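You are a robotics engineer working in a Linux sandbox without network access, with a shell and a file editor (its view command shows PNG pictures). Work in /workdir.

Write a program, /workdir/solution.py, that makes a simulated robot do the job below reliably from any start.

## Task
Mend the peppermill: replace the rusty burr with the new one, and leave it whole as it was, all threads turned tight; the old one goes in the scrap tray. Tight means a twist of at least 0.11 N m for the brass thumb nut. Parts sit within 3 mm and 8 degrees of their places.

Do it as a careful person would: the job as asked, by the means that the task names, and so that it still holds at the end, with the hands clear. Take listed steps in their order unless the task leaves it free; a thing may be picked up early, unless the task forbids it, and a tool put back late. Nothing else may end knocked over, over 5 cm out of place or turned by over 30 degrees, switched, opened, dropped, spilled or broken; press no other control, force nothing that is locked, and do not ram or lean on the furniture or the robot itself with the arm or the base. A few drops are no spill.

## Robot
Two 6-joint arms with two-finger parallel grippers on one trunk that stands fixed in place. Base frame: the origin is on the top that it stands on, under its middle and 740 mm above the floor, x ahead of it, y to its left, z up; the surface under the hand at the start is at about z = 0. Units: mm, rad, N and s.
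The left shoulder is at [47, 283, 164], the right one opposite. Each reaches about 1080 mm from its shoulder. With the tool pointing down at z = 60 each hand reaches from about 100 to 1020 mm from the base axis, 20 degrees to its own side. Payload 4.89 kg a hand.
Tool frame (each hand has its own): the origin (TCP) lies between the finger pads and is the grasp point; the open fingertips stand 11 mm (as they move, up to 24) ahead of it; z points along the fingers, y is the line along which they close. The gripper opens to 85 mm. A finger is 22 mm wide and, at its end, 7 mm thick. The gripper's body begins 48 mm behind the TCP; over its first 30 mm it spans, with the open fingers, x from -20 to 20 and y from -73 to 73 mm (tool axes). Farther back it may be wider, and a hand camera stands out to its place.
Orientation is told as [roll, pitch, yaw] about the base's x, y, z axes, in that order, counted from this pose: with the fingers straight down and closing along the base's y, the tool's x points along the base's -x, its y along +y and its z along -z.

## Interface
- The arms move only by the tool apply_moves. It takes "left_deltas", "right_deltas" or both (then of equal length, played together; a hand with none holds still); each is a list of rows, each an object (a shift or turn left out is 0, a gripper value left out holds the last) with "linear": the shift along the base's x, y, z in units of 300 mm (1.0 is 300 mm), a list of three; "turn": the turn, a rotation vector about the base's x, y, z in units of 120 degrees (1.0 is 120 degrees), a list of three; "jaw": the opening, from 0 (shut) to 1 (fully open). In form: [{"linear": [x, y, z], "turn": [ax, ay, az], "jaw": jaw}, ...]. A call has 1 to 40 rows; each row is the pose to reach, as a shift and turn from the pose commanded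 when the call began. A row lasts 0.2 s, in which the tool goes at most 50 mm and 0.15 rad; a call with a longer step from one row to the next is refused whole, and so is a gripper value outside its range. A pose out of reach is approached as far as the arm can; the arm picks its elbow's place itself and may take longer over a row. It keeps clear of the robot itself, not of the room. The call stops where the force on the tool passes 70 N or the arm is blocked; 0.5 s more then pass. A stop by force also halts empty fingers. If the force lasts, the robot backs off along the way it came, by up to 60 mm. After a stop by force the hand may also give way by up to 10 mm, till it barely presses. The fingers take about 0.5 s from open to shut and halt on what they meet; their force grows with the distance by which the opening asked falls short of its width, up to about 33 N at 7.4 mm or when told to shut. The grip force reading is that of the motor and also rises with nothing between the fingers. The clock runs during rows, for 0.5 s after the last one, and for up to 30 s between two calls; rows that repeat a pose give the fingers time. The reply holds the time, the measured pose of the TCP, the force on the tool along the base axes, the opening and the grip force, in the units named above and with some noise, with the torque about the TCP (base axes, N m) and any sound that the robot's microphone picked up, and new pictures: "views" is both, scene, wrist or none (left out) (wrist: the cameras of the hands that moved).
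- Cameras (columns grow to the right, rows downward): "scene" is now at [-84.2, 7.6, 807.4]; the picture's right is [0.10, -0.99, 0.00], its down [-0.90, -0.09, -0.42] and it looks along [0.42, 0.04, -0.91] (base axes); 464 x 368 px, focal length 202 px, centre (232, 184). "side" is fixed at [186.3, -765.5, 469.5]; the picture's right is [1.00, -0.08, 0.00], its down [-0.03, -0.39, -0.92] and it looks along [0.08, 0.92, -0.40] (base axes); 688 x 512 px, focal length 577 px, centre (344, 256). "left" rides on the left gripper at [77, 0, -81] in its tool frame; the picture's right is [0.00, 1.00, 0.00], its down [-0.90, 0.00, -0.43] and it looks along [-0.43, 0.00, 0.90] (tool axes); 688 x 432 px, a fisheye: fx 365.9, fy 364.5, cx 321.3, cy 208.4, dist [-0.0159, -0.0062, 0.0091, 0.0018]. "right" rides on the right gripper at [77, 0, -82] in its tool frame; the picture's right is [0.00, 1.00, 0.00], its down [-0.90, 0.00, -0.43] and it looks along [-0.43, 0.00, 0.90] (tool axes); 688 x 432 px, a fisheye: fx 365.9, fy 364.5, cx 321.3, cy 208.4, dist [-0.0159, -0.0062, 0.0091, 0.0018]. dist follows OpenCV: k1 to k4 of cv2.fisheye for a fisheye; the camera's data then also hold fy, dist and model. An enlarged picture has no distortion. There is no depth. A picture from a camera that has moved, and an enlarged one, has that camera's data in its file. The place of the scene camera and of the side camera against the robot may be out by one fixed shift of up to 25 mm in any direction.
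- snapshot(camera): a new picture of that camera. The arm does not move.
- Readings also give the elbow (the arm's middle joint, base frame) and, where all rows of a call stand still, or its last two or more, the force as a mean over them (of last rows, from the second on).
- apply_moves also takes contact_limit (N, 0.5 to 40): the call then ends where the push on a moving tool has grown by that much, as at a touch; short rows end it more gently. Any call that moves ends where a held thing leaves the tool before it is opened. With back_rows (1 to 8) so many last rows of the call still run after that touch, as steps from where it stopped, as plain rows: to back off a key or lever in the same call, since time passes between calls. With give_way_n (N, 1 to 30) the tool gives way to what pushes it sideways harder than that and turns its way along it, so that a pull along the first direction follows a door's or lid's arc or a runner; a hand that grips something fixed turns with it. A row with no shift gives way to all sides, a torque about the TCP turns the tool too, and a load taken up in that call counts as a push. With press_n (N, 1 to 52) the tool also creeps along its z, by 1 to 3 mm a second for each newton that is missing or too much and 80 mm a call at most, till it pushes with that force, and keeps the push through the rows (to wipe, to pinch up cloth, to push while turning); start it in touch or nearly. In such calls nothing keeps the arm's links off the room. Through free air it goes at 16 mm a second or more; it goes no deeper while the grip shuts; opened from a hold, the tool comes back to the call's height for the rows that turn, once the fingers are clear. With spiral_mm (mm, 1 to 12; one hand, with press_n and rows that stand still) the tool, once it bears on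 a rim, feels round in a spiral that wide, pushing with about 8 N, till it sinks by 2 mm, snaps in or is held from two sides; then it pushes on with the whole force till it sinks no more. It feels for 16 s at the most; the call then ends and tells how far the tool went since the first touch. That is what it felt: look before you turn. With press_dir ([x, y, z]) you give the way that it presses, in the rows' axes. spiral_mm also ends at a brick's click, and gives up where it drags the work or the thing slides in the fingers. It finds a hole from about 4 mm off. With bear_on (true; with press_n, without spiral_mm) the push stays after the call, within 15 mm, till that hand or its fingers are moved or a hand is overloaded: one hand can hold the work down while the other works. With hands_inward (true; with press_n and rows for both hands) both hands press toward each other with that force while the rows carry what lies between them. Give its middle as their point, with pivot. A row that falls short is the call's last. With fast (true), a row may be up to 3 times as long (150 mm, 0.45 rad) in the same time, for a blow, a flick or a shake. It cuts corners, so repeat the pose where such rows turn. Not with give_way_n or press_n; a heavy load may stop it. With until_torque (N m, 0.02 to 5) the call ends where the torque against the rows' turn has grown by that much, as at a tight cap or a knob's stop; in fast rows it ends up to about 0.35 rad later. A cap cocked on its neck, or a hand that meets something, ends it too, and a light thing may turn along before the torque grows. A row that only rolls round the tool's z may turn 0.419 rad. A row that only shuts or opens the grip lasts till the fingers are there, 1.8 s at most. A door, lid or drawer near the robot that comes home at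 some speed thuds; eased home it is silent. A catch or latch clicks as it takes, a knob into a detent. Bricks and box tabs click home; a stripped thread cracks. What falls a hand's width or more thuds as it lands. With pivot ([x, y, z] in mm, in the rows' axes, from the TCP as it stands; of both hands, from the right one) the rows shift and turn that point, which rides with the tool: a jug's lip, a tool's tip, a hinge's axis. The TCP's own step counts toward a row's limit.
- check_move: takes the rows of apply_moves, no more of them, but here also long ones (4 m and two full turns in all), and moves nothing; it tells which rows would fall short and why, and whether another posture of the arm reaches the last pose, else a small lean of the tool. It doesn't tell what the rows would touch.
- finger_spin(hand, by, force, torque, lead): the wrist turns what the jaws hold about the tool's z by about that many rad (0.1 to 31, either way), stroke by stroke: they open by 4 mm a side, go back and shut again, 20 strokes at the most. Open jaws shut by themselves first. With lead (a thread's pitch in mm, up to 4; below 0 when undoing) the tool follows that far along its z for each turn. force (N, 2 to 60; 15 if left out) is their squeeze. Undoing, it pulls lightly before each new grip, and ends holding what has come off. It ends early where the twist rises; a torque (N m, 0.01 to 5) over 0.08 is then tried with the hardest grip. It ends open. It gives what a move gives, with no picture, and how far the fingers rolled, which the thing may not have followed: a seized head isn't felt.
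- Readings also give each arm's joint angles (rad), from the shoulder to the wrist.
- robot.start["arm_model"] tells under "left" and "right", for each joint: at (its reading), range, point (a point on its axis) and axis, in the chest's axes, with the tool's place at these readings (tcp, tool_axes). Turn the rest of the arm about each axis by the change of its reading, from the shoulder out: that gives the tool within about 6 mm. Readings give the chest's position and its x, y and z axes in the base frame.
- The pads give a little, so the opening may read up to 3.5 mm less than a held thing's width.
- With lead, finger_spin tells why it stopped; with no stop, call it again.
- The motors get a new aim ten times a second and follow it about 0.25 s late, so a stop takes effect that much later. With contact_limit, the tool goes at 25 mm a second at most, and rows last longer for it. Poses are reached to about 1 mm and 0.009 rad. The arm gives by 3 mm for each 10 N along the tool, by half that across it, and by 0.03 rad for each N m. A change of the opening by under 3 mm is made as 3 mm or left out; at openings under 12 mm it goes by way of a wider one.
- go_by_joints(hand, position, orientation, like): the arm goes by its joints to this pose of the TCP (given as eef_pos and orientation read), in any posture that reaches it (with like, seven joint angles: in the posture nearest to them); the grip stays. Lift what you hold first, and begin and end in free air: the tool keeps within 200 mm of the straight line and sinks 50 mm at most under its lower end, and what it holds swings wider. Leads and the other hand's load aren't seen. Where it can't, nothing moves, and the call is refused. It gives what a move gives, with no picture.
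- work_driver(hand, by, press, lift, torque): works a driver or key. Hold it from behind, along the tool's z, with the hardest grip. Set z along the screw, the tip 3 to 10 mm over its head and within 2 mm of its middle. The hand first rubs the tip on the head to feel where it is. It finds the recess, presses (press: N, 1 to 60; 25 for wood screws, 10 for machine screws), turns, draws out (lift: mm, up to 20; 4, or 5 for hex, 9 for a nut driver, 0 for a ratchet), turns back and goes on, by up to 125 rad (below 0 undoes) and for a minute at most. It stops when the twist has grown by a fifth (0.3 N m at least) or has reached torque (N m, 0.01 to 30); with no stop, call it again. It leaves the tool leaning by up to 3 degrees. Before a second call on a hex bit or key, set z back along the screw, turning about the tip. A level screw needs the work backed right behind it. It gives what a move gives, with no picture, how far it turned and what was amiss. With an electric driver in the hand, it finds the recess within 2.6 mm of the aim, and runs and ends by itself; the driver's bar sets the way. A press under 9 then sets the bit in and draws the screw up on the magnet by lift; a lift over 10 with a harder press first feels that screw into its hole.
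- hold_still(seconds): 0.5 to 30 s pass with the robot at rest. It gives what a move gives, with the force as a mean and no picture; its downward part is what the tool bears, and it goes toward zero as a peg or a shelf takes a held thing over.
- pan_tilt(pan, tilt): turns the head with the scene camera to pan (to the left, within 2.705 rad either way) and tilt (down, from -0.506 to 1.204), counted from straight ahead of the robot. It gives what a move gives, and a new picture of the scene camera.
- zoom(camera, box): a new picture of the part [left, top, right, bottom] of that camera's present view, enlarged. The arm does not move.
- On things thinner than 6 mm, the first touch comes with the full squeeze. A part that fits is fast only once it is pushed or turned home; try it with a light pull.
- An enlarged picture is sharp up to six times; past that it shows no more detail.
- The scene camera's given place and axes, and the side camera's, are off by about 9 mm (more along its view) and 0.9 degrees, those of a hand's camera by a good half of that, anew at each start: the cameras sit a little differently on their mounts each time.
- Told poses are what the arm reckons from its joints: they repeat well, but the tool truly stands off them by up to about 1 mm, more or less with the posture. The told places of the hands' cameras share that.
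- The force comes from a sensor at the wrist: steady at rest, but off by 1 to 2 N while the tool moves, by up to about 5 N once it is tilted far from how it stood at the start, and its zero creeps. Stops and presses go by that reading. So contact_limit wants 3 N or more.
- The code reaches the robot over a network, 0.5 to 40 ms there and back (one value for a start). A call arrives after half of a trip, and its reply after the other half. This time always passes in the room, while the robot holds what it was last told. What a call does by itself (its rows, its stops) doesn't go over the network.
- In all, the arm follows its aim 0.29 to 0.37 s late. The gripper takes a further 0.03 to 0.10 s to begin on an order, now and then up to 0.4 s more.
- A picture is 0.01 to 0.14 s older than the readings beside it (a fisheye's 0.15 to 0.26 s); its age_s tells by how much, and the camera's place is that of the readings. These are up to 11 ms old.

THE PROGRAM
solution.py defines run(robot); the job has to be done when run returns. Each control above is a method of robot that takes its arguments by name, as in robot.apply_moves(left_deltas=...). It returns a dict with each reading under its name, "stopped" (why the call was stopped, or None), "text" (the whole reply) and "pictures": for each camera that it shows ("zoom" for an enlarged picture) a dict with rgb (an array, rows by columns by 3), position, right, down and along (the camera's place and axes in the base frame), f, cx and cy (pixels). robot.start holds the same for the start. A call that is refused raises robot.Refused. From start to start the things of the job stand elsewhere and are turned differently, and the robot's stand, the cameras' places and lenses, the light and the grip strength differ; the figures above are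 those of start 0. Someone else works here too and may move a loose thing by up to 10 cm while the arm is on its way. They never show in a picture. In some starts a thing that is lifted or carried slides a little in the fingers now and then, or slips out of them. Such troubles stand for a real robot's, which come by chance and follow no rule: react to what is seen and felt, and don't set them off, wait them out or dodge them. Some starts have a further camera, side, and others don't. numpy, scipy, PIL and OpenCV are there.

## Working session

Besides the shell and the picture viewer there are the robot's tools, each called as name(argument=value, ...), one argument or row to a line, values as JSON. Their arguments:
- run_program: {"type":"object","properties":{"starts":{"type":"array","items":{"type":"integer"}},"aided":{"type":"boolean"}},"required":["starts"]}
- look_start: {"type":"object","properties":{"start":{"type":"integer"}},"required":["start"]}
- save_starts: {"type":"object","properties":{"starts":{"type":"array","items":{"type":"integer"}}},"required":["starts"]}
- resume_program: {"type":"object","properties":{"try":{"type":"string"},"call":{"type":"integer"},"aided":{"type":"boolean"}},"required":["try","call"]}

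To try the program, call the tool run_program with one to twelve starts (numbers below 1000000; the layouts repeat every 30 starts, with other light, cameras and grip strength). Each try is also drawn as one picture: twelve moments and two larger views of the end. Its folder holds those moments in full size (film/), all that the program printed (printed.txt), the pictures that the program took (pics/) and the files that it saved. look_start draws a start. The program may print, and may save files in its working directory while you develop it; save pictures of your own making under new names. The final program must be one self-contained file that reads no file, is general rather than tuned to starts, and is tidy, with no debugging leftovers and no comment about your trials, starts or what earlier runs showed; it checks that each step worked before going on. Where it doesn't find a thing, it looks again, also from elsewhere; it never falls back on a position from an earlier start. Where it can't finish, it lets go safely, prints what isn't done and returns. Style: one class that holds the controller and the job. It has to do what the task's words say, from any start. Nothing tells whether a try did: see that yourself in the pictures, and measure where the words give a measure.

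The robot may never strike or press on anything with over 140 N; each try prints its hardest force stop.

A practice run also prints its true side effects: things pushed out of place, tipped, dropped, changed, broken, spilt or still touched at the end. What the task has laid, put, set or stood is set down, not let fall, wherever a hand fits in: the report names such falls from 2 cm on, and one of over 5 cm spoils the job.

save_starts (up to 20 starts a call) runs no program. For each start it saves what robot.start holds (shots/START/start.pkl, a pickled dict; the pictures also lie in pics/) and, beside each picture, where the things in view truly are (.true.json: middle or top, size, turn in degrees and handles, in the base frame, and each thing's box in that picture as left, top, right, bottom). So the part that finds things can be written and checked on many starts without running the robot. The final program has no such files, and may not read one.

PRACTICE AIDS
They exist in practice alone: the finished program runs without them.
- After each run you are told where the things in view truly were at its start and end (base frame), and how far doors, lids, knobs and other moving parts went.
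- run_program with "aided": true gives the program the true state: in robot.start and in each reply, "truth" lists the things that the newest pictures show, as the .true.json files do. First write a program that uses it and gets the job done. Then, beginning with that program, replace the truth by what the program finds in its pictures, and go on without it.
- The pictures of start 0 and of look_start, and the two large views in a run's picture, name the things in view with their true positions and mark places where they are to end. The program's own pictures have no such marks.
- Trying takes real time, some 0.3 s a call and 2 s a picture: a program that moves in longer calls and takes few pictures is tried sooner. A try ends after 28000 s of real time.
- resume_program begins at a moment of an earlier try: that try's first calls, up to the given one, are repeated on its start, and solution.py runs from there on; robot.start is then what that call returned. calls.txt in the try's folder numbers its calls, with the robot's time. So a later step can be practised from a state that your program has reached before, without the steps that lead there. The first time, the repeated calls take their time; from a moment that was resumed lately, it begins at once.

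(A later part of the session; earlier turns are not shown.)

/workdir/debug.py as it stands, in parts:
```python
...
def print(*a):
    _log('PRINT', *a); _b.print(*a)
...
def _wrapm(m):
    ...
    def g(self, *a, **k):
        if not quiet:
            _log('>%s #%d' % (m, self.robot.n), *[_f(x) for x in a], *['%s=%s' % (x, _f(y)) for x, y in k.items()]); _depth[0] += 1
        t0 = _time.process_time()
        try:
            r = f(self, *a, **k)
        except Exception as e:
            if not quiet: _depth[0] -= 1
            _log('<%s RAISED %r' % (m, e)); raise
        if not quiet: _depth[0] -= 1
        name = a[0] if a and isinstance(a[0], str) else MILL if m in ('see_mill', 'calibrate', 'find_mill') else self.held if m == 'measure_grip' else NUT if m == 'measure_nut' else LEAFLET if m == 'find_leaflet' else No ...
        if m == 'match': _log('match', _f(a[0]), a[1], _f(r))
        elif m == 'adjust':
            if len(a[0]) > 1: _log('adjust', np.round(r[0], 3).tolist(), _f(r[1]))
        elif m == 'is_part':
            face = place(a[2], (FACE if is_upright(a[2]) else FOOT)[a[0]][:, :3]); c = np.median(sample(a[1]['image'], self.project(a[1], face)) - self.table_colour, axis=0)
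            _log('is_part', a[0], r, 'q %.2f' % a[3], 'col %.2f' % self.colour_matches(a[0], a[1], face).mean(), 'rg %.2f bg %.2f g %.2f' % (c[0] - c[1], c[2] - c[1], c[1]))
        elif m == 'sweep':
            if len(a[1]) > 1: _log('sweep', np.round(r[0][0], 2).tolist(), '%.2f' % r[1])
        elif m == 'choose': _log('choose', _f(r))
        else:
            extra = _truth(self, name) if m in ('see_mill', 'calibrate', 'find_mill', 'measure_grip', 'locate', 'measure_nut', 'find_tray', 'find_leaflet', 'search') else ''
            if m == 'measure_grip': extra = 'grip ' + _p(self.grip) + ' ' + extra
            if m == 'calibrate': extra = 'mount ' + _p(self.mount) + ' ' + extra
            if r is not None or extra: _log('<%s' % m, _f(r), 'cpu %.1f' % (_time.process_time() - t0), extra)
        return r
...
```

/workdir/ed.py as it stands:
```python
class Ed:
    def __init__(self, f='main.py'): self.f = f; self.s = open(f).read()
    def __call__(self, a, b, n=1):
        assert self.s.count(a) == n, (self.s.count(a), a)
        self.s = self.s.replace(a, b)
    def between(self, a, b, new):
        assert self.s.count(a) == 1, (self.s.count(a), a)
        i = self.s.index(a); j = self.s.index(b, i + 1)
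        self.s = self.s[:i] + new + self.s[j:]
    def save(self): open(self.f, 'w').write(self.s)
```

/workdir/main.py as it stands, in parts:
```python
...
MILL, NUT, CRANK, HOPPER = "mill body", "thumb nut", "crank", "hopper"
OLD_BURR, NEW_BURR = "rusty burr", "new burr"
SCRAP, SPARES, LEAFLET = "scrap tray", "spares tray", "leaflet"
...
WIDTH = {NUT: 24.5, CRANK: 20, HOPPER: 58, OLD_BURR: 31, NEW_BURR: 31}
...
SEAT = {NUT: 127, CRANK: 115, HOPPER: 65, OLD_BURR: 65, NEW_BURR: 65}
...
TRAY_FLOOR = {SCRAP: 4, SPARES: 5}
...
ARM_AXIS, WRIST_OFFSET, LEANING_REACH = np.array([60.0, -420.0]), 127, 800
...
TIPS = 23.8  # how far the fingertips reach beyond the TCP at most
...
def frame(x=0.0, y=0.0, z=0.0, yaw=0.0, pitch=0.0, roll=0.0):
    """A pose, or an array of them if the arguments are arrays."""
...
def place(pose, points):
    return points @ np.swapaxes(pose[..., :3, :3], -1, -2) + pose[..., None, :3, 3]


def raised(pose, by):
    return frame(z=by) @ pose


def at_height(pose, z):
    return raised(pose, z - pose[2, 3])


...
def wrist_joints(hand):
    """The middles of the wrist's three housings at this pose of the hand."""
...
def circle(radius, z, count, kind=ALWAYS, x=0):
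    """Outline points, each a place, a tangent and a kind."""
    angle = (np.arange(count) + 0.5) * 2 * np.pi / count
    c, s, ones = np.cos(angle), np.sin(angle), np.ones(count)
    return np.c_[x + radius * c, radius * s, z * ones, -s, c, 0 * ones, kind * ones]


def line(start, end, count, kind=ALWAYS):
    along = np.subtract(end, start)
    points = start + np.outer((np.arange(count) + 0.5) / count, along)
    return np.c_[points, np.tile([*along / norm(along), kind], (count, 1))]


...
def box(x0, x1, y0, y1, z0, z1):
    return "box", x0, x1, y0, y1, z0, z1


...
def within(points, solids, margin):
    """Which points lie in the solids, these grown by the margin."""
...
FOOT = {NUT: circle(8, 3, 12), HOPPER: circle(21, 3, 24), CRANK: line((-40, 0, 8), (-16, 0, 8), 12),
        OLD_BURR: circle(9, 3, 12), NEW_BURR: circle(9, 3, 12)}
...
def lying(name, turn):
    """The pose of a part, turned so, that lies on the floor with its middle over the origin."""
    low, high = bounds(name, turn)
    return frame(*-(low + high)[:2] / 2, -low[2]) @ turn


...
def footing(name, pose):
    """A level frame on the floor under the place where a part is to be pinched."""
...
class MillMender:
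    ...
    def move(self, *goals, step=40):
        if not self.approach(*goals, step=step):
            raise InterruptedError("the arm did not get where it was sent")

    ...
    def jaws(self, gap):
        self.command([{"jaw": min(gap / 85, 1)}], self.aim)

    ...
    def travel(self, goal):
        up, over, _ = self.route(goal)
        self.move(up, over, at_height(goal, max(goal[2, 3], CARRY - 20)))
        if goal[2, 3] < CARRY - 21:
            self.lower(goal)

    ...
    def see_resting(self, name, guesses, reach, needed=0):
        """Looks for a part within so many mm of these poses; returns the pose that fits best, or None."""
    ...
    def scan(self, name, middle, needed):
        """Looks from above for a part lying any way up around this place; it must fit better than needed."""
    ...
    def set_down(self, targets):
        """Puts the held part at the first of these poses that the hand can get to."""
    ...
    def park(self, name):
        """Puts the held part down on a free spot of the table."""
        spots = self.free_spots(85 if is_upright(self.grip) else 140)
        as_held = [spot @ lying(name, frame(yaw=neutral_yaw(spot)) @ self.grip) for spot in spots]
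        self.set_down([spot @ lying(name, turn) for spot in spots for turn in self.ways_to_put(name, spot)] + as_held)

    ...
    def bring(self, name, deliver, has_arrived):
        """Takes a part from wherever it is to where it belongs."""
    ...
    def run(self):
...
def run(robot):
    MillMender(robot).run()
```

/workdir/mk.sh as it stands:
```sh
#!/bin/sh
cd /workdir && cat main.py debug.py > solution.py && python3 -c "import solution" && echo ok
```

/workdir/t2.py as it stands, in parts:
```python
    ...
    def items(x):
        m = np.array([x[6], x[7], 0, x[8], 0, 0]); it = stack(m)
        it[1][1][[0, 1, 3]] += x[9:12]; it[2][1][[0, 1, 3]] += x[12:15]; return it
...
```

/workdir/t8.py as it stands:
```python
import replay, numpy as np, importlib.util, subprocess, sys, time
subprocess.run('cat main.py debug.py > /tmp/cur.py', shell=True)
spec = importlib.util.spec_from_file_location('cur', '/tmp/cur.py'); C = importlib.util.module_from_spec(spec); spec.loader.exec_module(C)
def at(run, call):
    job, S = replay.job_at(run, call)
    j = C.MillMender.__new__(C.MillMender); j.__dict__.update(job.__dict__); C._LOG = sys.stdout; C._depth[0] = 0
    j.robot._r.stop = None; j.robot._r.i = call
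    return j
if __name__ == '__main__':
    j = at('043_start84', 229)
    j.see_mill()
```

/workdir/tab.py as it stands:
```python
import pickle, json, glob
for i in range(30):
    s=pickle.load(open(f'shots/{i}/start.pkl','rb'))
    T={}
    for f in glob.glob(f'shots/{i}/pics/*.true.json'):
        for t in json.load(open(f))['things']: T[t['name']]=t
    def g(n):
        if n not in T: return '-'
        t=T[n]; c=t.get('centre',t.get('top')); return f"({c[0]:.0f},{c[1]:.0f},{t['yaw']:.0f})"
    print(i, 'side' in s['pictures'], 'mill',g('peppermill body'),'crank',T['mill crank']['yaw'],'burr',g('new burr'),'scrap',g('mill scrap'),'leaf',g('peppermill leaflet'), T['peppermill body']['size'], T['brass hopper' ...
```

```bash
cd /workdir && python3 - <<'E'
from ed import Ed
rep = Ed()
rep('''FOOT = {NUT: circle(8, 3, 12), HOPPER: circle(21, 3, 24), CRANK: line((-40, 0, 8), (-16, 0, 8), 12),
        OLD_BURR: circle(9, 3, 12), NEW_BURR: circle(9, 3, 12)}''', '''CORE = {NUT: circle(8, 3, 12), HOPPER: np.r_[circle(23.5, 4, 24), circle(26, 44, 24)],
        CRANK: line((-40, 0, 8), (-16, 0, 8), 12), OLD_BURR: circle(9, 3, 12), NEW_BURR: circle(9, 3, 12)}''')
rep("else FOOT)", "else CORE)")
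rep("face).mean() > 0.4", "face).mean() > 0.35")
rep('''        self.set_down([frame(x + further, y, TRAY_FLOOR[SCRAP], yaw)
                       for further in (0, 12, 24) for yaw in (1.8, 2.35, 1.05, 3, 0)])''',
'''        self.set_down([frame(x + dx, y + dy, TRAY_FLOOR[SCRAP]) @ lying(name, frame(yaw=yaw, pitch=pitch))
                       for pitch in (0, 0.25, -0.25) for dx, dy in ((0, 0), (12, 0), (24, 0), (-15, 15), (0, -20))
                       for yaw in (1.8, 2.35, 1.05, 3, 0)])''')
rep('''        if self.held:
            self.park(self.held)
        self.jaws(self.gap + 17)
        self.move(at_height(self.aim, max(self.aim[2, 3], 330)))''', '''        if self.held:
            self.bring(self.held, self.park, self.is_parked)
        self.jaws(self.gap + 17)
        self.move(at_height(self.aim, max(self.aim[2, 3], 280)))''')
rep.save()
E
sed -i 's/else FOOT)/else CORE)/' debug.py
cat > t9.py <<'E'
from t8 import *
for c in (301, 318, 335):
    j = at('043_start85', c)
    mid = {301: [423.9, -301.02], 318: [390, -330], 335: [390, -110]}[c]
    try: j.scan(C.HOPPER, np.array(mid), 0.55)
    except replay.Diverged as e: print(e)
E
python3 t9.py 2>&1 | grep "is_part\|scan\|^(" | cut -c1-200
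```

```text
>scan #301 hopper [423.9, -301.02] 0.550
    is_part hopper True q 0.64 col 0.65 rg 0.18 bg -0.99 g -0.05
    is_part hopper False q 0.28 col 0.35 rg 0.01 bg -0.25 g 0.19
    is_part hopper False q 0.22 col 0.46 rg 0.03 bg -0.40 g 0.10
    is_part hopper False q 0.20 col 0.50 rg 0.10 bg -0.56 g 0.11
<scan False cpu 25.5 
>scan #318 hopper [390, -330] 0.550
    is_part hopper True q 0.68 col 0.62 rg 0.13 bg -1.02 g -0.03
    is_part hopper True q 0.56 col 0.52 rg 0.11 bg -0.58 g 0.06
<scan True cpu 8.2 
>scan #335 hopper [390, -110] 0.550
    is_part hopper True q 0.71 col 0.60 rg 0.15 bg -1.63 g -0.10
    is_part hopper True q 0.63 col 0.54 rg 0.12 bg -0.53 g 0.03
<scan True cpu 13.1 
```

```bash
cd /workdir && python3 - <<'E'
from ed import Ed
rep = Ed()
rep('''            if self.see_resting(name, guesses, 7) is None:
                continue
''', '''            pose = self.see_resting(name, guesses, 7)
            if pose is None:
                continue
''')
rep("pose = self.see_resting(name, guesses, 7, needed)", "pose = self.see_resting(name, [pose] + guesses, 7, needed)")
rep.save()
E
python3 t9.py 2>&1 | grep "is_part\|scan\|^(" | cut -c1-200; python3 tab.py | cut -c1-130
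```

```text
>scan #301 hopper [423.9, -301.02] 0.550
    is_part hopper True q 0.64 col 0.65 rg 0.18 bg -0.99 g -0.05
    is_part hopper True q 0.64 col 0.56 rg 0.12 bg -0.51 g 0.11
<scan True cpu 12.0 
>scan #318 hopper [390, -330] 0.550
    is_part hopper True q 0.68 col 0.62 rg 0.13 bg -1.02 g -0.03
    is_part hopper True q 0.62 col 0.52 rg 0.11 bg -0.61 g 0.07
<scan True cpu 8.6 
>scan #335 hopper [390, -110] 0.550
    is_part hopper True q 0.71 col 0.60 rg 0.15 bg -1.63 g -0.10
    is_part hopper True q 0.63 col 0.54 rg 0.12 bg -0.53 g 0.03
<scan True cpu 13.0 
0 True mill (276,10,-76) crank -76.0 burr (212,-262,-77) scrap (253,302,-76) leaf (461,65,-88) [100.0, 100.0, 137.0] [65.0, 113.0]
1 True mill (424,99,-37) crank -37.0 burr (320,-334,-105) scrap (483,291,-70) leaf (619,-12,-89) [100.0, 100.0, 137.0] [65.0, 113.
2 True mill (302,-63,-67) crank -67.0 burr (186,-277,-96) scrap (284,282,-98) leaf (480,50,-90) [100.0, 100.0, 137.0] [65.0, 113.0
3 True mill (233,-52,-124) crank -124.0 burr (142,-248,-80) scrap (218,284,-119) leaf (454,140,-84) [100.0, 100.0, 137.0] [65.0, 1
4 True mill (362,-202,-114) crank -114.0 burr (302,-407,-102) scrap (364,186,-62) leaf (567,-105,-90) [100.0, 100.0, 137.0] [65.0,
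5 True mill (211,100,-94) crank -94.0 burr (229,-177,-114) scrap (222,345,-113) leaf (445,55,-86) [100.0, 100.0, 137.0] [65.0, 113
6 True mill (264,-86,-91) crank -91.0 burr (199,-269,-101) scrap (278,380,-53) leaf (504,171,-91) [100.0, 100.0, 137.0] [65.0, 113
7 True mill (296,-23,-52) crank -52.0 burr (246,-329,-65) scrap (262,328,-123) leaf (493,-78,-90) [100.0, 100.0, 137.0] [65.0, 113
8 True mill (296,33,-118) crank -118.0 burr (275,-259,-120) scrap (204,304,-126) leaf (521,33,-88) [100.0, 100.0, 137.0] [65.0, 11
9 True mill (241,90,-102) crank -102.0 burr (184,-276,-76) scrap (247,336,-116) leaf (470,83,-84) [100.0, 100.0, 137.0] [65.0, 113
10 True mill (268,-164,-27) crank -27.0 burr (234,-333,-103) scrap (166,167,-72) leaf (477,-104,-89) [100.0, 100.0, 137.0] [65.0, 
11 True mill (464,-109,-94) crank -94.0 burr (376,-336,-64) scrap (423,323,-51) leaf (630,0,-90) [100.0, 100.0, 137.0] [65.0, 113.
12 True mill (395,34,-134) crank -134.0 burr (304,-289,-96) scrap (304,317,-84) leaf (601,4,-85) [100.0, 100.0, 137.0] [65.0, 113.
13 True mill (285,-1,-134) crank -134.0 burr (251,-347,-104) scrap (402,269,-91) leaf (542,-105,-85) [100.0, 100.0, 137.0] [65.0, 
14 True mill (341,38,-124) crank -124.0 burr (276,-285,-82) scrap (290,325,-65) leaf (556,-15,-98) [100.0, 100.0, 137.0] [65.0, 11
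15 True mill (227,40,-107) crank -107.0 burr (229,-313,-70) scrap (221,284,-71) leaf (506,12,-89) [100.0, 100.0, 137.0] [65.0, 113
16 True mill (280,-9,-51) crank -51.0 burr (380,-233,-61) scrap (340,219,-67) leaf (603,-122,-88) [100.0, 100.0, 137.0] [65.0, 113
17 True mill (277,-77,-83) crank -83.0 burr (203,-376,-90) scrap (210,242,-113) leaf (465,6,-94) [100.0, 100.0, 137.0] [65.0, 113.
18 True mill (393,-78,-121) crank -121.0 burr (336,-405,-74) scrap (258,121,-98) leaf (577,-108,-91) [100.0, 100.0, 137.0] [65.0, 
19 True mill (152,67,-60) crank -60.0 burr (206,-333,-63) scrap (176,282,-121) leaf (452,-42,-93) [100.0, 100.0, 137.0] [65.0, 113
20 True mill (234,101,-149) crank -149.0 burr (207,-283,-114) scrap (182,276,-69) leaf (445,45,-95) [100.0, 100.0, 137.0] [65.0, 1
21 True mill (236,93,-37) crank -37.0 burr (251,-244,-91) scrap (266,332,-96) leaf (551,131,-99) [100.0, 100.0, 137.0] [65.0, 113.
22 True mill (164,48,-35) crank -35.0 burr (223,-324,-72) scrap (317,292,-63) leaf (435,-79,-90) [100.0, 100.0, 137.0] [65.0, 113.
23 True mill (301,-27,-82) crank -82.0 burr (284,-292,-73) scrap (332,259,-65) leaf (489,-90,-88) [100.0, 100.0, 137.0] [65.0, 113
24 True mill (217,-21,-85) crank -85.0 burr (233,-274,-84) scrap (193,261,-107) leaf (464,2,-94) [100.0, 100.0, 137.0] [65.0, 113.
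25 True mill (324,-7,-151) crank -151.0 burr (190,-291,-79) scrap (334,287,-77) leaf (533,44,-89) [100.0, 100.0, 137.0] [65.0, 113
26 True mill (221,-10,-69) crank -69.0 burr (272,-221,-102) scrap (195,268,-114) leaf (487,-15,-88) [100.0, 100.0, 137.0] [65.0, 1
27 True mill (283,65,-73) crank -73.0 burr (221,-292,-100) scrap (234,275,-60) leaf (471,55,-92) [100.0, 100.0, 137.0] [65.0, 113.
28 True mill (317,-179,-93) crank -93.0 burr (253,-389,-114) scrap (195,239,-84) leaf (504,-8,-84) [100.0, 100.0, 137.0] [65.0, 11
29 True mill (295,-28,-82) crank -82.0 burr (234,-287,-101) scrap (226,321,-101) leaf (514,-96,-87) [100.0, 100.0, 137.0] [65.0, 1
```

```bash
cd /workdir && cat > t10.py <<'E'
import sys, re, subprocess, numpy as np, collections, importlib.util
from multiprocessing import Pool
spec = importlib.util.spec_from_file_location('m', sys.argv[1]); M = importlib.util.module_from_spec(spec); spec.loader.exec_module(M)
globals().update({k: v for k, v in vars(M).items() if not k.startswith('__')})
rows = [[tuple(map(float, g.split(','))) for g in re.findall(r'\(([-\d,]+)\)', l)] for l in subprocess.run('python3 tab.py', shell=True, capture_output=True, text=True).stdout.splitlines()]
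class Fake(MillMender):
    def __init__(self, lay):
        mill, burr, scrap, leaf = lay
        self.things = {MILL: frame(*mill[:2], 0, np.radians(mill[2] + 180))}
        self.things.update({n: self.things[MILL] @ frame(z=SEAT[n]) for n in (OLD_BURR, HOPPER, CRANK, NUT)})
        self.things[SPARES] = frame(*burr[:2], 0, np.radians(burr[2] + 180)); self.things[SCRAP] = frame(*scrap[:2], 0, np.radians(scrap[2] + 180))
        self.things[NEW_BURR] = raised(self.things[SPARES], 5)
        self.things[LEAFLET] = frame(*leaf[:2], 0, np.radians(leaf[2] + 90)) @ frame(x=-97)
        self.aim = frame(300, 0, 400); self.lost = {}; self.held = None; self.overview = []; self._gap = 85; self.near = (999, None); self.notes = []
        self.sheet = place(self.things[LEAFLET], np.array([[t * 138, y, t * 264] for t in np.linspace(0, 1, 30) for y in np.linspace(-210, 210, 43)]))
    hand = property(lambda s: s.aim); gap = property(lambda s: s._gap)
    def follow(self, poses, **o):
        w = np.vstack([wrist_joints(p) for p in poses]); d = norm(w[:, None] - self.sheet, axis=2).min()
        if d < self.near[0]: self.near = (round(d), self.step)
        self.aim = poses[-1]; return False
    def jaws(self, g): self._gap = g or WIDTH[self.cur]
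    def can_reach(self, goal):
        w = (goal @ frame(z=242))[:3, 3]; r = norm(w[:2] - ARM_AXIS)
        return (r > 240 or w[2] > 330) and r < 860
    def locate(self, name, reach=6): return footing(name, self.things[name])
    def see_mill(self): pass
    def snapshot(self): pass
    def find_tray(self, *a): return True
    def measure_grip(self, slide=0): return True
    def unscrew(self):
        self.travel(at_height(self.things[MILL], 200)); self.move(at_height(self.things[MILL], 160))
        self.held, self.grip, self._gap = NUT, frame(z=-TIPS - 2.5), 24.5
    def let_go(self, floor):
        if self.held == OLD_BURR and (self.aim @ self.grip)[2, 2] < 0.99: self.notes.append('leaned scrap')
        super().let_go(floor)
    def job(self):
        for n, a, b in [(n, self.park, self.is_parked) for n in (NUT, CRANK, HOPPER)] + [(OLD_BURR, self.scrap, self.is_scrapped)] + [(n, self.fit, self.is_fitted) for n in (NEW_BURR, HOPPER, CRANK, NUT)]:
            self.cur = n; self.step = n + ' ' + a.__name__; self.bring(n, a, b)
def one(i):
    r = np.random.default_rng(i)
    if i < 30: lay = rows[i]
    else:
        while True:
            lay = [tuple(np.round(np.add(t, r.normal(0, [30, 35, s])))) for t, s in zip(rows[i % 30], (25, 15, 15, 3))]
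            m, b, s, l = map(np.array, lay); L = frame(*l[:2], 0, np.radians(l[2] + 90)) @ frame(x=-97)
            if norm((m - b)[:2]) > 170 and norm((m - s)[:2]) > 170 and not within(place(inv(L), np.array([m, b, s]) * [1, 1, 0]), [box(0, 200, -210, 210, -9, 9)], 68).any() and min(m[0], b[0], s[0]) > 140: break
    j = Fake(lay); M.print = lambda s: j.notes.append(s)
    try: j.job(); res = 'ok'
    except Exception as e: res = 'FAIL %s: %r' % (j.step, e)
    return i, res, lay, j.near, j.notes[:2]
if __name__ == '__main__':
    R = Pool(4).map(one, range(int(sys.argv[2])))
    for r in R:
        if r[1] != 'ok' or r[4]: print(r[0], r[1][:110], np.array(r[2]).astype(int).tolist(), r[4])
    print(sum(r[1] == 'ok' for r in R), len(R)); print(sorted((r[3], r[0]) for r in R)[:14]); print(sorted((r[3], r[0]) for r in R[:30])[:8])
E
nproc; time python3 t10.py main.py 150
```

```text
2
47 FAIL new burr fit: TypeError("'NoneType' object is not subscriptable") [[257, -74, -130], [145, -425, -102], [188, 226, -116], [439, 6, -92]] ['the hand cannot get at the new burr; trying again']
101 ok [[440, -180, -79], [398, -347, -58], [474, 360, -40], [651, -30, -87]] ['leaned scrap']
149 150
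[((71, 'rusty burr scrap'), 52), ((82, 'hopper park'), 107), ((91, 'rusty burr scrap'), 22), ((92, 'rusty burr scrap'), 121), ((96, 'crank park'), 140), ((97, 'crank park'), 50), ((100, 'rusty burr scrap'), 83), ((101, 'hopper park'), 106), ((103, 'rusty burr scrap'), 53), ((104, 'hopper fit'), 5), ((106, 'thumb nut park'), 49), ((107, 'new burr fit'), 80), ((107, 'rusty burr scrap'), 95), ((109, 'rusty burr scrap'), 13)]
[((91, 'rusty burr scrap'), 22), ((104, 'hopper fit'), 5), ((109, 'rusty burr scrap'), 13), ((119, 'crank park'), 6), ((124, 'rusty burr scrap'), 23), ((128, 'rusty burr scrap'), 1), ((147, 'crank park'), 24), ((152, 'crank park'), 19)]
real	2m5.209s
user	4m0.225s
sys	0m5.093s
```

```bash
cd /workdir && cp main.py v/main_v7.py && ./mk.sh && awk 'length>120' main.py | wc -l; df -h /workdir | tail -1
```

```text
ok
0
/dev/vda        252G  2.7G   79G   4% /
```

run_program(
  starts=[82,84,85,93,94,95,96,97,98,99,100,101],
  aided=true,
)

```text
start 82: the program ran to its end; ended at 680 s after 418 calls; force stops 0; side effects: none; picture: runs/044_start82/film.png
truly, at the start (base frame, mm): peppermill body middle [164.0, 48.0, 69.0], turned -35.0 degrees; new burr middle [223.0, -324.0, 19.0], turned -72.0 degrees; brass hopper middle [164.0, 48.0, 89.0], turned -35.0 degrees; mill crank middle [189.0, 30.0, 130.0], turned -35.0 degrees; brass thumb nut middle [164.0, 48.0, 137.0], turned -35.0 degrees; rusty burr middle [164.0, 48.0, 79.0], turned -35.0 degrees; mill scrap top [317.0, 292.0, 4.0], turned -63.0 degrees; peppermill leaflet middle [435.0, -79.0, 133.0], turned -90.0 degrees; scrap tray middle [317.0, 292.0, 11.0], turned -63.0 degrees
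truly, at the end (base frame, mm): peppermill body middle [163.0, 48.0, 69.0], turned -35.0 degrees; new burr middle [163.0, 48.0, 79.0], turned -35.0 degrees; brass hopper middle [162.0, 48.0, 89.0], turned -124.0 degrees; mill crank middle [188.0, 31.0, 130.0], turned -35.0 degrees; brass thumb nut middle [163.0, 48.0, 136.0], turned -4.0 degrees; rusty burr middle [317.0, 292.0, 18.0], turned -77.0 degrees; mill scrap top [317.0, 292.0, 4.0], turned -63.0 degrees; peppermill leaflet middle [435.0, -79.0, 133.0], turned -90.0 degrees; scrap tray middle [317.0, 292.0, 11.0], turned -63.0 degrees
the hopper slipped out of the fingers; trying again
The mill is mended.

start 84: the program ran to its end; ended at 553 s after 291 calls; force stops 0; side effects: mill crank is still touched; picture: runs/044_start84/film.png
truly, at the start (base frame, mm): peppermill body middle [217.0, -21.0, 69.0], turned -85.0 degrees; new burr middle [233.0, -274.0, 19.0], turned -84.0 degrees; brass hopper middle [217.0, -21.0, 89.0], turned -85.0 degrees; mill crank middle [219.0, -52.0, 130.0], turned -85.0 degrees; brass thumb nut middle [217.0, -21.0, 137.0], turned -85.0 degrees; rusty burr middle [217.0, -21.0, 79.0], turned -85.0 degrees; mill scrap top [193.0, 261.0, 4.0], turned -107.0 degrees; peppermill leaflet middle [464.0, 2.0, 133.0], turned -94.0 degrees
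truly, at the end (base frame, mm): peppermill body middle [455.0, -370.0, 148.0], turned 120.0 degrees; new burr middle [233.0, -274.0, 19.0], turned -84.0 degrees; brass hopper middle [460.0, -378.0, 166.0], turned 121.0 degrees; mill crank middle [453.0, -370.0, 217.0], turned 123.0 degrees; brass thumb nut middle [470.0, -395.0, 209.0], turned 131.0 degrees; rusty burr middle [457.0, -374.0, 157.0], turned 120.0 degrees; mill scrap top [193.0, 261.0, 4.0], turned -107.0 degrees; blue spares tray middle [233.0, -274.0, 6.0], turned -84.0 degrees; peppermill leaflet middle [464.0, 2.0, 133.0], turned -94.0 degrees
the thumb nut is not where it was; trying again
the hand was stopped on its way down; trying again
the hand was stopped on its way down; trying again
the hand was stopped on its way down; trying again
the hand was stopped on its way down; trying again
the hand was stopped on its way down; trying again
the hand was stopped on its way down; trying again
the hand was stopped on its way down; trying again
the hand was stopped on its way down; trying again
the hand was stopped on its way down; trying again
the hand was stopped on its way down; trying again
the hand was stopped on its way down; trying again
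the hand was stopped on its way down; trying again
the hand was stopped on its way down; trying again
the hand was stopped on its way down; trying again
the hand was stopped on its way down; trying again
Stopped: the thumb nut could not be brought to its place. Not done: take off the thumb nut, take off the crank, take off the hopper, scrap the rusty burr, fit the new burr, fit the hopper, fit the crank, fit the thumb nut, tighten the thumb nut.
the hand was stopped on its way down; trying again
the hand was stopped on its way down; trying again
the hand was stopped on its way down; trying again
the hand was stopped on its way down; trying again
the hand was stopped on its way down; trying again
the hand was stopped on its way down; trying again
the hand was stopped on its way down; trying again
the hand was stopped on its way down; trying again
the hand was stopped on its way down; trying again
the hand was stopped on its way down; trying again
the hand was stopped on its way down; trying again
the hand was stopped on its way down; trying again
the hand was stopped on its way down; trying again
the hand was stopped on its way down; trying again
the hand was stopped on its way down; trying again
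the hand was stopped on its way down; trying again
The hand is not clear: the thumb nut could not be brought to its place.

start 85: the program ran to its end; ended at 637 s after 396 calls; force stops 0; side effects: none; picture: runs/044_start85/film.png
truly, at the start (base frame, mm): peppermill body middle [324.0, -7.0, 69.0], turned -151.0 degrees; new burr middle [190.0, -291.0, 19.0], turned -79.0 degrees; brass hopper middle [324.0, -7.0, 89.0], turned -151.0 degrees; mill crank middle [297.0, -21.0, 130.0], turned -151.0 degrees; brass thumb nut middle [324.0, -7.0, 137.0], turned -151.0 degrees; rusty burr middle [324.0, -7.0, 79.0], turned -151.0 degrees; mill scrap top [334.0, 287.0, 4.0], turned -77.0 degrees; peppermill leaflet middle [533.0, 44.0, 133.0], turned -89.0 degrees; scrap tray middle [334.0, 287.0, 11.0], turned -77.0 degrees
truly, at the end (base frame, mm): peppermill body middle [322.0, -6.0, 69.0], turned -151.0 degrees; new burr middle [321.0, -6.0, 79.0], turned -151.0 degrees; brass hopper middle [322.0, -5.0, 89.0], turned -150.0 degrees; mill crank middle [295.0, -21.0, 130.0], turned -151.0 degrees; brass thumb nut middle [322.0, -6.0, 136.0], turned 149.0 degrees; rusty burr middle [335.0, 289.0, 18.0], turned -77.0 degrees; mill scrap top [334.0, 287.0, 4.0], turned -77.0 degrees; peppermill leaflet middle [533.0, 44.0, 133.0], turned -89.0 degrees; scrap tray middle [334.0, 287.0, 11.0], turned -77.0 degrees; blue spares tray middle [190.0, -291.0, 6.0], turned -79.0 degrees
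The mill is mended.

start 93: the program ran to its end; ended at 655 s after 402 calls; force stops 0; side effects: none; picture: runs/044_start93/film.png
truly, at the start (base frame, mm): peppermill body middle [233.0, -51.0, 69.0], turned -124.0 degrees; new burr middle [142.0, -248.0, 19.0], turned -80.0 degrees; brass hopper middle [233.0, -51.0, 89.0], turned -124.0 degrees; mill crank middle [217.0, -77.0, 130.0], turned -124.0 degrees; brass thumb nut middle [233.0, -51.0, 137.0], turned -124.0 degrees; rusty burr middle [233.0, -51.0, 79.0], turned -124.0 degrees; mill scrap top [218.0, 284.0, 4.0], turned -119.0 degrees; peppermill leaflet middle [454.0, 140.0, 133.0], turned -84.0 degrees
truly, at the end (base frame, mm): peppermill body middle [234.0, -52.0, 69.0], turned -124.0 degrees; new burr middle [234.0, -52.0, 79.0], turned -124.0 degrees; brass hopper middle [234.0, -52.0, 89.0], turned -124.0 degrees; mill crank middle [217.0, -77.0, 130.0], turned -123.0 degrees; brass thumb nut middle [234.0, -52.0, 136.0], turned -161.0 degrees; rusty burr middle [219.0, 283.0, 18.0], turned -77.0 degrees; mill scrap top [218.0, 284.0, 4.0], turned -119.0 degrees; peppermill leaflet middle [454.0, 140.0, 133.0], turned -84.0 degrees; blue spares tray middle [142.0, -248.0, 6.0], turned -80.0 degrees; scrap tray middle [218.0, 284.0, 11.0], turned -119.0 degrees
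truly, parts that move: cream tart box right lid wing turns from 90 (shut) to 0 (open) degrees: 0 at the start, 0 to 0 on the way, 0 at the end; cream tart box lid turns from 90 (shut) to 0 (open) degrees: 0 at the start, 0 to 0 on the way, 0 at the end; cream tart box left lid wing turns from 90 (shut) to 0 (open) degrees: 0 at the start, 0 to 0 on the way, 0 at the end
the crank is not where it was; trying again
The mill is mended.

start 94: the program ran to its end; ended at 654 s after 401 calls; force stops 0; side effects: none; picture: runs/044_start94/film.png
truly, at the start (base frame, mm): peppermill body middle [362.0, -202.0, 69.0], turned -114.0 degrees; new burr middle [302.0, -407.0, 19.0], turned -102.0 degrees; brass hopper middle [362.0, -202.0, 89.0], turned -114.0 degrees; mill crank middle [349.0, -230.0, 130.0], turned -114.0 degrees; brass thumb nut middle [362.0, -202.0, 137.0], turned -114.0 degrees; rusty burr middle [362.0, -202.0, 79.0], turned -114.0 degrees; mill scrap top [364.0, 186.0, 4.0], turned -62.0 degrees; peppermill leaflet middle [567.0, -105.0, 133.0], turned -90.0 degrees; blue spares tray middle [302.0, -407.0, 6.0], turned -102.0 degrees; scrap tray middle [364.0, 186.0, 11.0], turned -62.0 degrees
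truly, at the end (base frame, mm): peppermill body middle [363.0, -204.0, 69.0], turned -113.0 degrees; new burr middle [363.0, -204.0, 79.0], turned -113.0 degrees; brass hopper middle [364.0, -204.0, 89.0], turned -114.0 degrees; mill crank middle [351.0, -232.0, 130.0], turned -114.0 degrees; brass thumb nut middle [363.0, -204.0, 136.0], turned -113.0 degrees; rusty burr middle [364.0, 186.0, 18.0], turned -77.0 degrees; mill scrap top [364.0, 186.0, 4.0], turned -62.0 degrees; peppermill leaflet middle [567.0, -105.0, 133.0], turned -90.0 degrees; blue spares tray middle [302.0, -407.0, 6.0], turned -102.0 degrees
The mill is mended.

start 95: the program ran to its end; ended at 627 s after 385 calls; force stops 0; side effects: none; picture: runs/044_start95/film.png
truly, at the start (base frame, mm): peppermill body middle [211.0, 100.0, 69.0], turned -94.0 degrees; new burr middle [229.0, -177.0, 19.0], turned -114.0 degrees; brass hopper middle [211.0, 100.0, 89.0], turned -94.0 degrees; mill crank middle [209.0, 69.0, 130.0], turned -94.0 degrees; brass thumb nut middle [211.0, 100.0, 137.0], turned -94.0 degrees; rusty burr middle [211.0, 100.0, 79.0], turned -94.0 degrees; mill scrap top [222.0, 345.0, 4.0], turned -113.0 degrees; peppermill leaflet middle [445.0, 55.0, 133.0], turned -86.0 degrees; blue spares tray middle [229.0, -177.0, 6.0], turned -114.0 degrees
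truly, at the end (base frame, mm): peppermill body middle [211.0, 100.0, 69.0], turned -94.0 degrees; new burr middle [211.0, 100.0, 79.0], turned -93.0 degrees; brass hopper middle [211.0, 100.0, 89.0], turned -94.0 degrees; mill crank middle [209.0, 70.0, 130.0], turned -94.0 degrees; brass thumb nut middle [211.0, 100.0, 136.0], turned -116.0 degrees; rusty burr middle [223.0, 346.0, 18.0], turned -77.0 degrees; mill scrap top [222.0, 345.0, 4.0], turned -113.0 degrees; peppermill leaflet middle [445.0, 55.0, 133.0], turned -86.0 degrees; scrap tray middle [222.0, 345.0, 11.0], turned -113.0 degrees; blue spares tray middle [229.0, -177.0, 6.0], turned -114.0 degrees
the hopper is not where it was; trying again
The mill is mended.

start 96: the program ran to its end; ended at 644 s after 408 calls; force stops 0; side effects: none; picture: runs/044_start96/film.png
truly, at the start (base frame, mm): peppermill body middle [264.0, -86.0, 69.0], turned -91.0 degrees; new burr middle [199.0, -269.0, 19.0], turned -101.0 degrees; brass hopper middle [264.0, -86.0, 89.0], turned -91.0 degrees; mill crank middle [264.0, -116.0, 130.0], turned -91.0 degrees; brass thumb nut middle [264.0, -86.0, 137.0], turned -91.0 degrees; rusty burr middle [264.0, -86.0, 79.0], turned -91.0 degrees; mill scrap top [278.0, 380.0, 4.0], turned -53.0 degrees; peppermill leaflet middle [504.0, 171.0, 133.0], turned -91.0 degrees
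truly, at the end (base frame, mm): peppermill body middle [265.0, -86.0, 69.0], turned -91.0 degrees; new burr middle [265.0, -86.0, 79.0], turned -91.0 degrees; brass hopper middle [266.0, -86.0, 89.0], turned -91.0 degrees; mill crank middle [265.0, -116.0, 130.0], turned -92.0 degrees; brass thumb nut middle [265.0, -86.0, 136.0], turned -89.0 degrees; rusty burr middle [279.0, 381.0, 18.0], turned -77.0 degrees; mill scrap top [278.0, 380.0, 4.0], turned -53.0 degrees; blue spares tray middle [199.0, -269.0, 6.0], turned -101.0 degrees; peppermill leaflet middle [504.0, 171.0, 133.0], turned -91.0 degrees
The mill is mended.

start 97: the program ran to its end; ended at 682 s after 417 calls; force stops 0; side effects: none; picture: runs/044_start97/film.png
truly, at the start (base frame, mm): peppermill body middle [296.0, -23.0, 69.0], turned -52.0 degrees; new burr middle [246.0, -329.0, 19.0], turned -65.0 degrees; brass hopper middle [296.0, -23.0, 89.0], turned -52.0 degrees; mill crank middle [315.0, -47.0, 130.0], turned -52.0 degrees; brass thumb nut middle [296.0, -23.0, 137.0], turned -52.0 degrees; rusty burr middle [296.0, -23.0, 79.0], turned -52.0 degrees; mill scrap top [262.0, 328.0, 4.0], turned -123.0 degrees; peppermill leaflet middle [493.0, -78.0, 133.0], turned -90.0 degrees
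truly, at the end (base frame, mm): peppermill body middle [295.0, -24.0, 69.0], turned -52.0 degrees; new burr middle [296.0, -24.0, 79.0], turned -52.0 degrees; brass hopper middle [295.0, -24.0, 89.0], turned -52.0 degrees; mill crank middle [278.0, 1.0, 130.0], turned 125.0 degrees; brass thumb nut middle [295.0, -24.0, 136.0], turned 114.0 degrees; rusty burr middle [261.0, 328.0, 18.0], turned -76.0 degrees; mill scrap top [262.0, 328.0, 4.0], turned -123.0 degrees; peppermill leaflet middle [493.0, -78.0, 133.0], turned -90.0 degrees; blue spares tray middle [246.0, -329.0, 6.0], turned -65.0 degrees; scrap tray middle [262.0, 328.0, 11.0], turned -123.0 degrees
the thumb nut is not where it was; trying again
the mill had moved; trying again
The mill is mended.

start 98: the program ran to its end; ended at 650 s after 403 calls; force stops 0; side effects: none; picture: runs/044_start98/film.png
truly, at the start (base frame, mm): peppermill body middle [296.0, 33.0, 69.0], turned -118.0 degrees; new burr middle [275.0, -259.0, 19.0], turned -120.0 degrees; brass hopper middle [296.0, 33.0, 89.0], turned -118.0 degrees; mill crank middle [281.0, 6.0, 130.0], turned -118.0 degrees; brass thumb nut middle [296.0, 33.0, 137.0], turned -118.0 degrees; rusty burr middle [296.0, 33.0, 79.0], turned -118.0 degrees; mill scrap top [204.0, 304.0, 4.0], turned -126.0 degrees; peppermill leaflet middle [521.0, 33.0, 133.0], turned -88.0 degrees; scrap tray middle [204.0, 304.0, 11.0], turned -126.0 degrees
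truly, at the end (base frame, mm): peppermill body middle [295.0, 32.0, 69.0], turned -119.0 degrees; new burr middle [295.0, 32.0, 79.0], turned -119.0 degrees; brass hopper middle [295.0, 32.0, 89.0], turned -119.0 degrees; mill crank middle [281.0, 6.0, 130.0], turned -119.0 degrees; brass thumb nut middle [295.0, 32.0, 136.0], turned -152.0 degrees; rusty burr middle [203.0, 305.0, 18.0], turned -8.0 degrees; mill scrap top [204.0, 304.0, 4.0], turned -126.0 degrees; peppermill leaflet middle [521.0, 33.0, 133.0], turned -88.0 degrees; scrap tray middle [204.0, 304.0, 11.0], turned -126.0 degrees; blue spares tray middle [275.0, -259.0, 6.0], turned -120.0 degrees
The mill is mended.

start 99: the program ran to its end; ended at 579 s after 372 calls; force stops 0; side effects: none; picture: runs/044_start99/film.png
truly, at the start (base frame, mm): peppermill body middle [241.0, 90.0, 69.0], turned -102.0 degrees; new burr middle [184.0, -276.0, 19.0], turned -76.0 degrees; brass hopper middle [241.0, 90.0, 89.0], turned -102.0 degrees; mill crank middle [235.0, 60.0, 130.0], turned -102.0 degrees; brass thumb nut middle [241.0, 90.0, 137.0], turned -102.0 degrees; rusty burr middle [241.0, 90.0, 79.0], turned -102.0 degrees; mill scrap top [247.0, 336.0, 4.0], turned -116.0 degrees; peppermill leaflet middle [470.0, 83.0, 133.0], turned -84.0 degrees
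truly, at the end (base frame, mm): peppermill body middle [242.0, 89.0, 69.0], turned -102.0 degrees; new burr middle [242.0, 90.0, 79.0], turned -102.0 degrees; brass hopper middle [242.0, 89.0, 89.0], turned -102.0 degrees; mill crank middle [236.0, 60.0, 130.0], turned -102.0 degrees; brass thumb nut middle [242.0, 89.0, 136.0], turned -134.0 degrees; rusty burr middle [248.0, 337.0, 18.0], turned -77.0 degrees; mill scrap top [247.0, 336.0, 4.0], turned -116.0 degrees; peppermill leaflet middle [470.0, 83.0, 133.0], turned -84.0 degrees; scrap tray middle [247.0, 336.0, 11.0], turned -116.0 degrees
truly, parts that move: cream tart box right lid wing turns from 90 (shut) to 0 (open) degrees: 0 at the start, 0 to 0 on the way, 0 at the end; cream tart box lid turns from 90 (shut) to 0 (open) degrees: 0 at the start, 0 to 0 on the way, 0 at the end; cream tart box left lid wing turns from 90 (shut) to 0 (open) degrees: 0 at the start, 0 to 0 on the way, 0 at the end
The mill is mended.

start 100: the program ran to its end; ended at 516 s after 235 calls; force stops 0; side effects: none; picture: runs/044_start100/film.png
truly, at the start (base frame, mm): peppermill body middle [268.0, -164.0, 69.0], turned -27.0 degrees; new burr middle [234.0, -333.0, 19.0], turned -103.0 degrees; brass hopper middle [268.0, -164.0, 89.0], turned -27.0 degrees; mill crank middle [295.0, -178.0, 130.0], turned -27.0 degrees; brass thumb nut middle [268.0, -164.0, 137.0], turned -27.0 degrees; rusty burr middle [268.0, -164.0, 79.0], turned -27.0 degrees; mill scrap top [166.0, 167.0, 4.0], turned -72.0 degrees; peppermill leaflet middle [477.0, -104.0, 133.0], turned -89.0 degrees
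truly, at the end (base frame, mm): peppermill body middle [268.0, -164.0, 69.0], turned -27.0 degrees; new burr middle [234.0, -333.0, 19.0], turned -103.0 degrees; brass hopper middle [268.0, -164.0, 89.0], turned -27.0 degrees; mill crank middle [295.0, -178.0, 130.0], turned -27.0 degrees; brass thumb nut middle [268.0, -164.0, 137.0], turned -27.0 degrees; rusty burr middle [268.0, -164.0, 79.0], turned -27.0 degrees; mill scrap top [166.0, 167.0, 4.0], turned -72.0 degrees; scrap tray middle [166.0, 167.0, 11.0], turned -72.0 degrees
the thumb nut is not where it was; trying again
Stopped: the thumb nut was not found. Not done: take off the thumb nut, take off the crank, take off the hopper, scrap the rusty burr, fit the new burr, fit the hopper, fit the crank, fit the thumb nut, tighten the thumb nut.

start 101: the program ran to its end; ended at 649 s after 402 calls; force stops 0; side effects: none; picture: runs/044_start101/film.png
truly, at the start (base frame, mm): peppermill body middle [464.0, -109.0, 69.0], turned -94.0 degrees; new burr middle [376.0, -336.0, 19.0], turned -64.0 degrees; brass hopper middle [464.0, -109.0, 89.0], turned -94.0 degrees; mill crank middle [462.0, -139.0, 130.0], turned -94.0 degrees; brass thumb nut middle [464.0, -109.0, 137.0], turned -94.0 degrees; rusty burr middle [464.0, -109.0, 79.0], turned -94.0 degrees; mill scrap top [423.0, 323.0, 4.0], turned -51.0 degrees; peppermill leaflet middle [630.0, 0.0, 133.0], turned -90.0 degrees; scrap tray middle [423.0, 323.0, 11.0], turned -51.0 degrees; blue spares tray middle [376.0, -336.0, 6.0], turned -64.0 degrees
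truly, at the end (base frame, mm): peppermill body middle [464.0, -108.0, 69.0], turned -94.0 degrees; new burr middle [465.0, -108.0, 79.0], turned -94.0 degrees; brass hopper middle [464.0, -108.0, 89.0], turned -88.0 degrees; mill crank middle [462.0, -138.0, 130.0], turned -95.0 degrees; brass thumb nut middle [464.0, -108.0, 136.0], turned -77.0 degrees; rusty burr middle [423.0, 323.0, 18.0], turned -77.0 degrees; mill scrap top [423.0, 323.0, 4.0], turned -51.0 degrees; peppermill leaflet middle [630.0, 0.0, 133.0], turned -90.0 degrees; blue spares tray middle [376.0, -336.0, 6.0], turned -64.0 degrees
the hopper is not where it was; trying again
the thumb nut did not go down on the shaft; trying again
The mill is mended.
```

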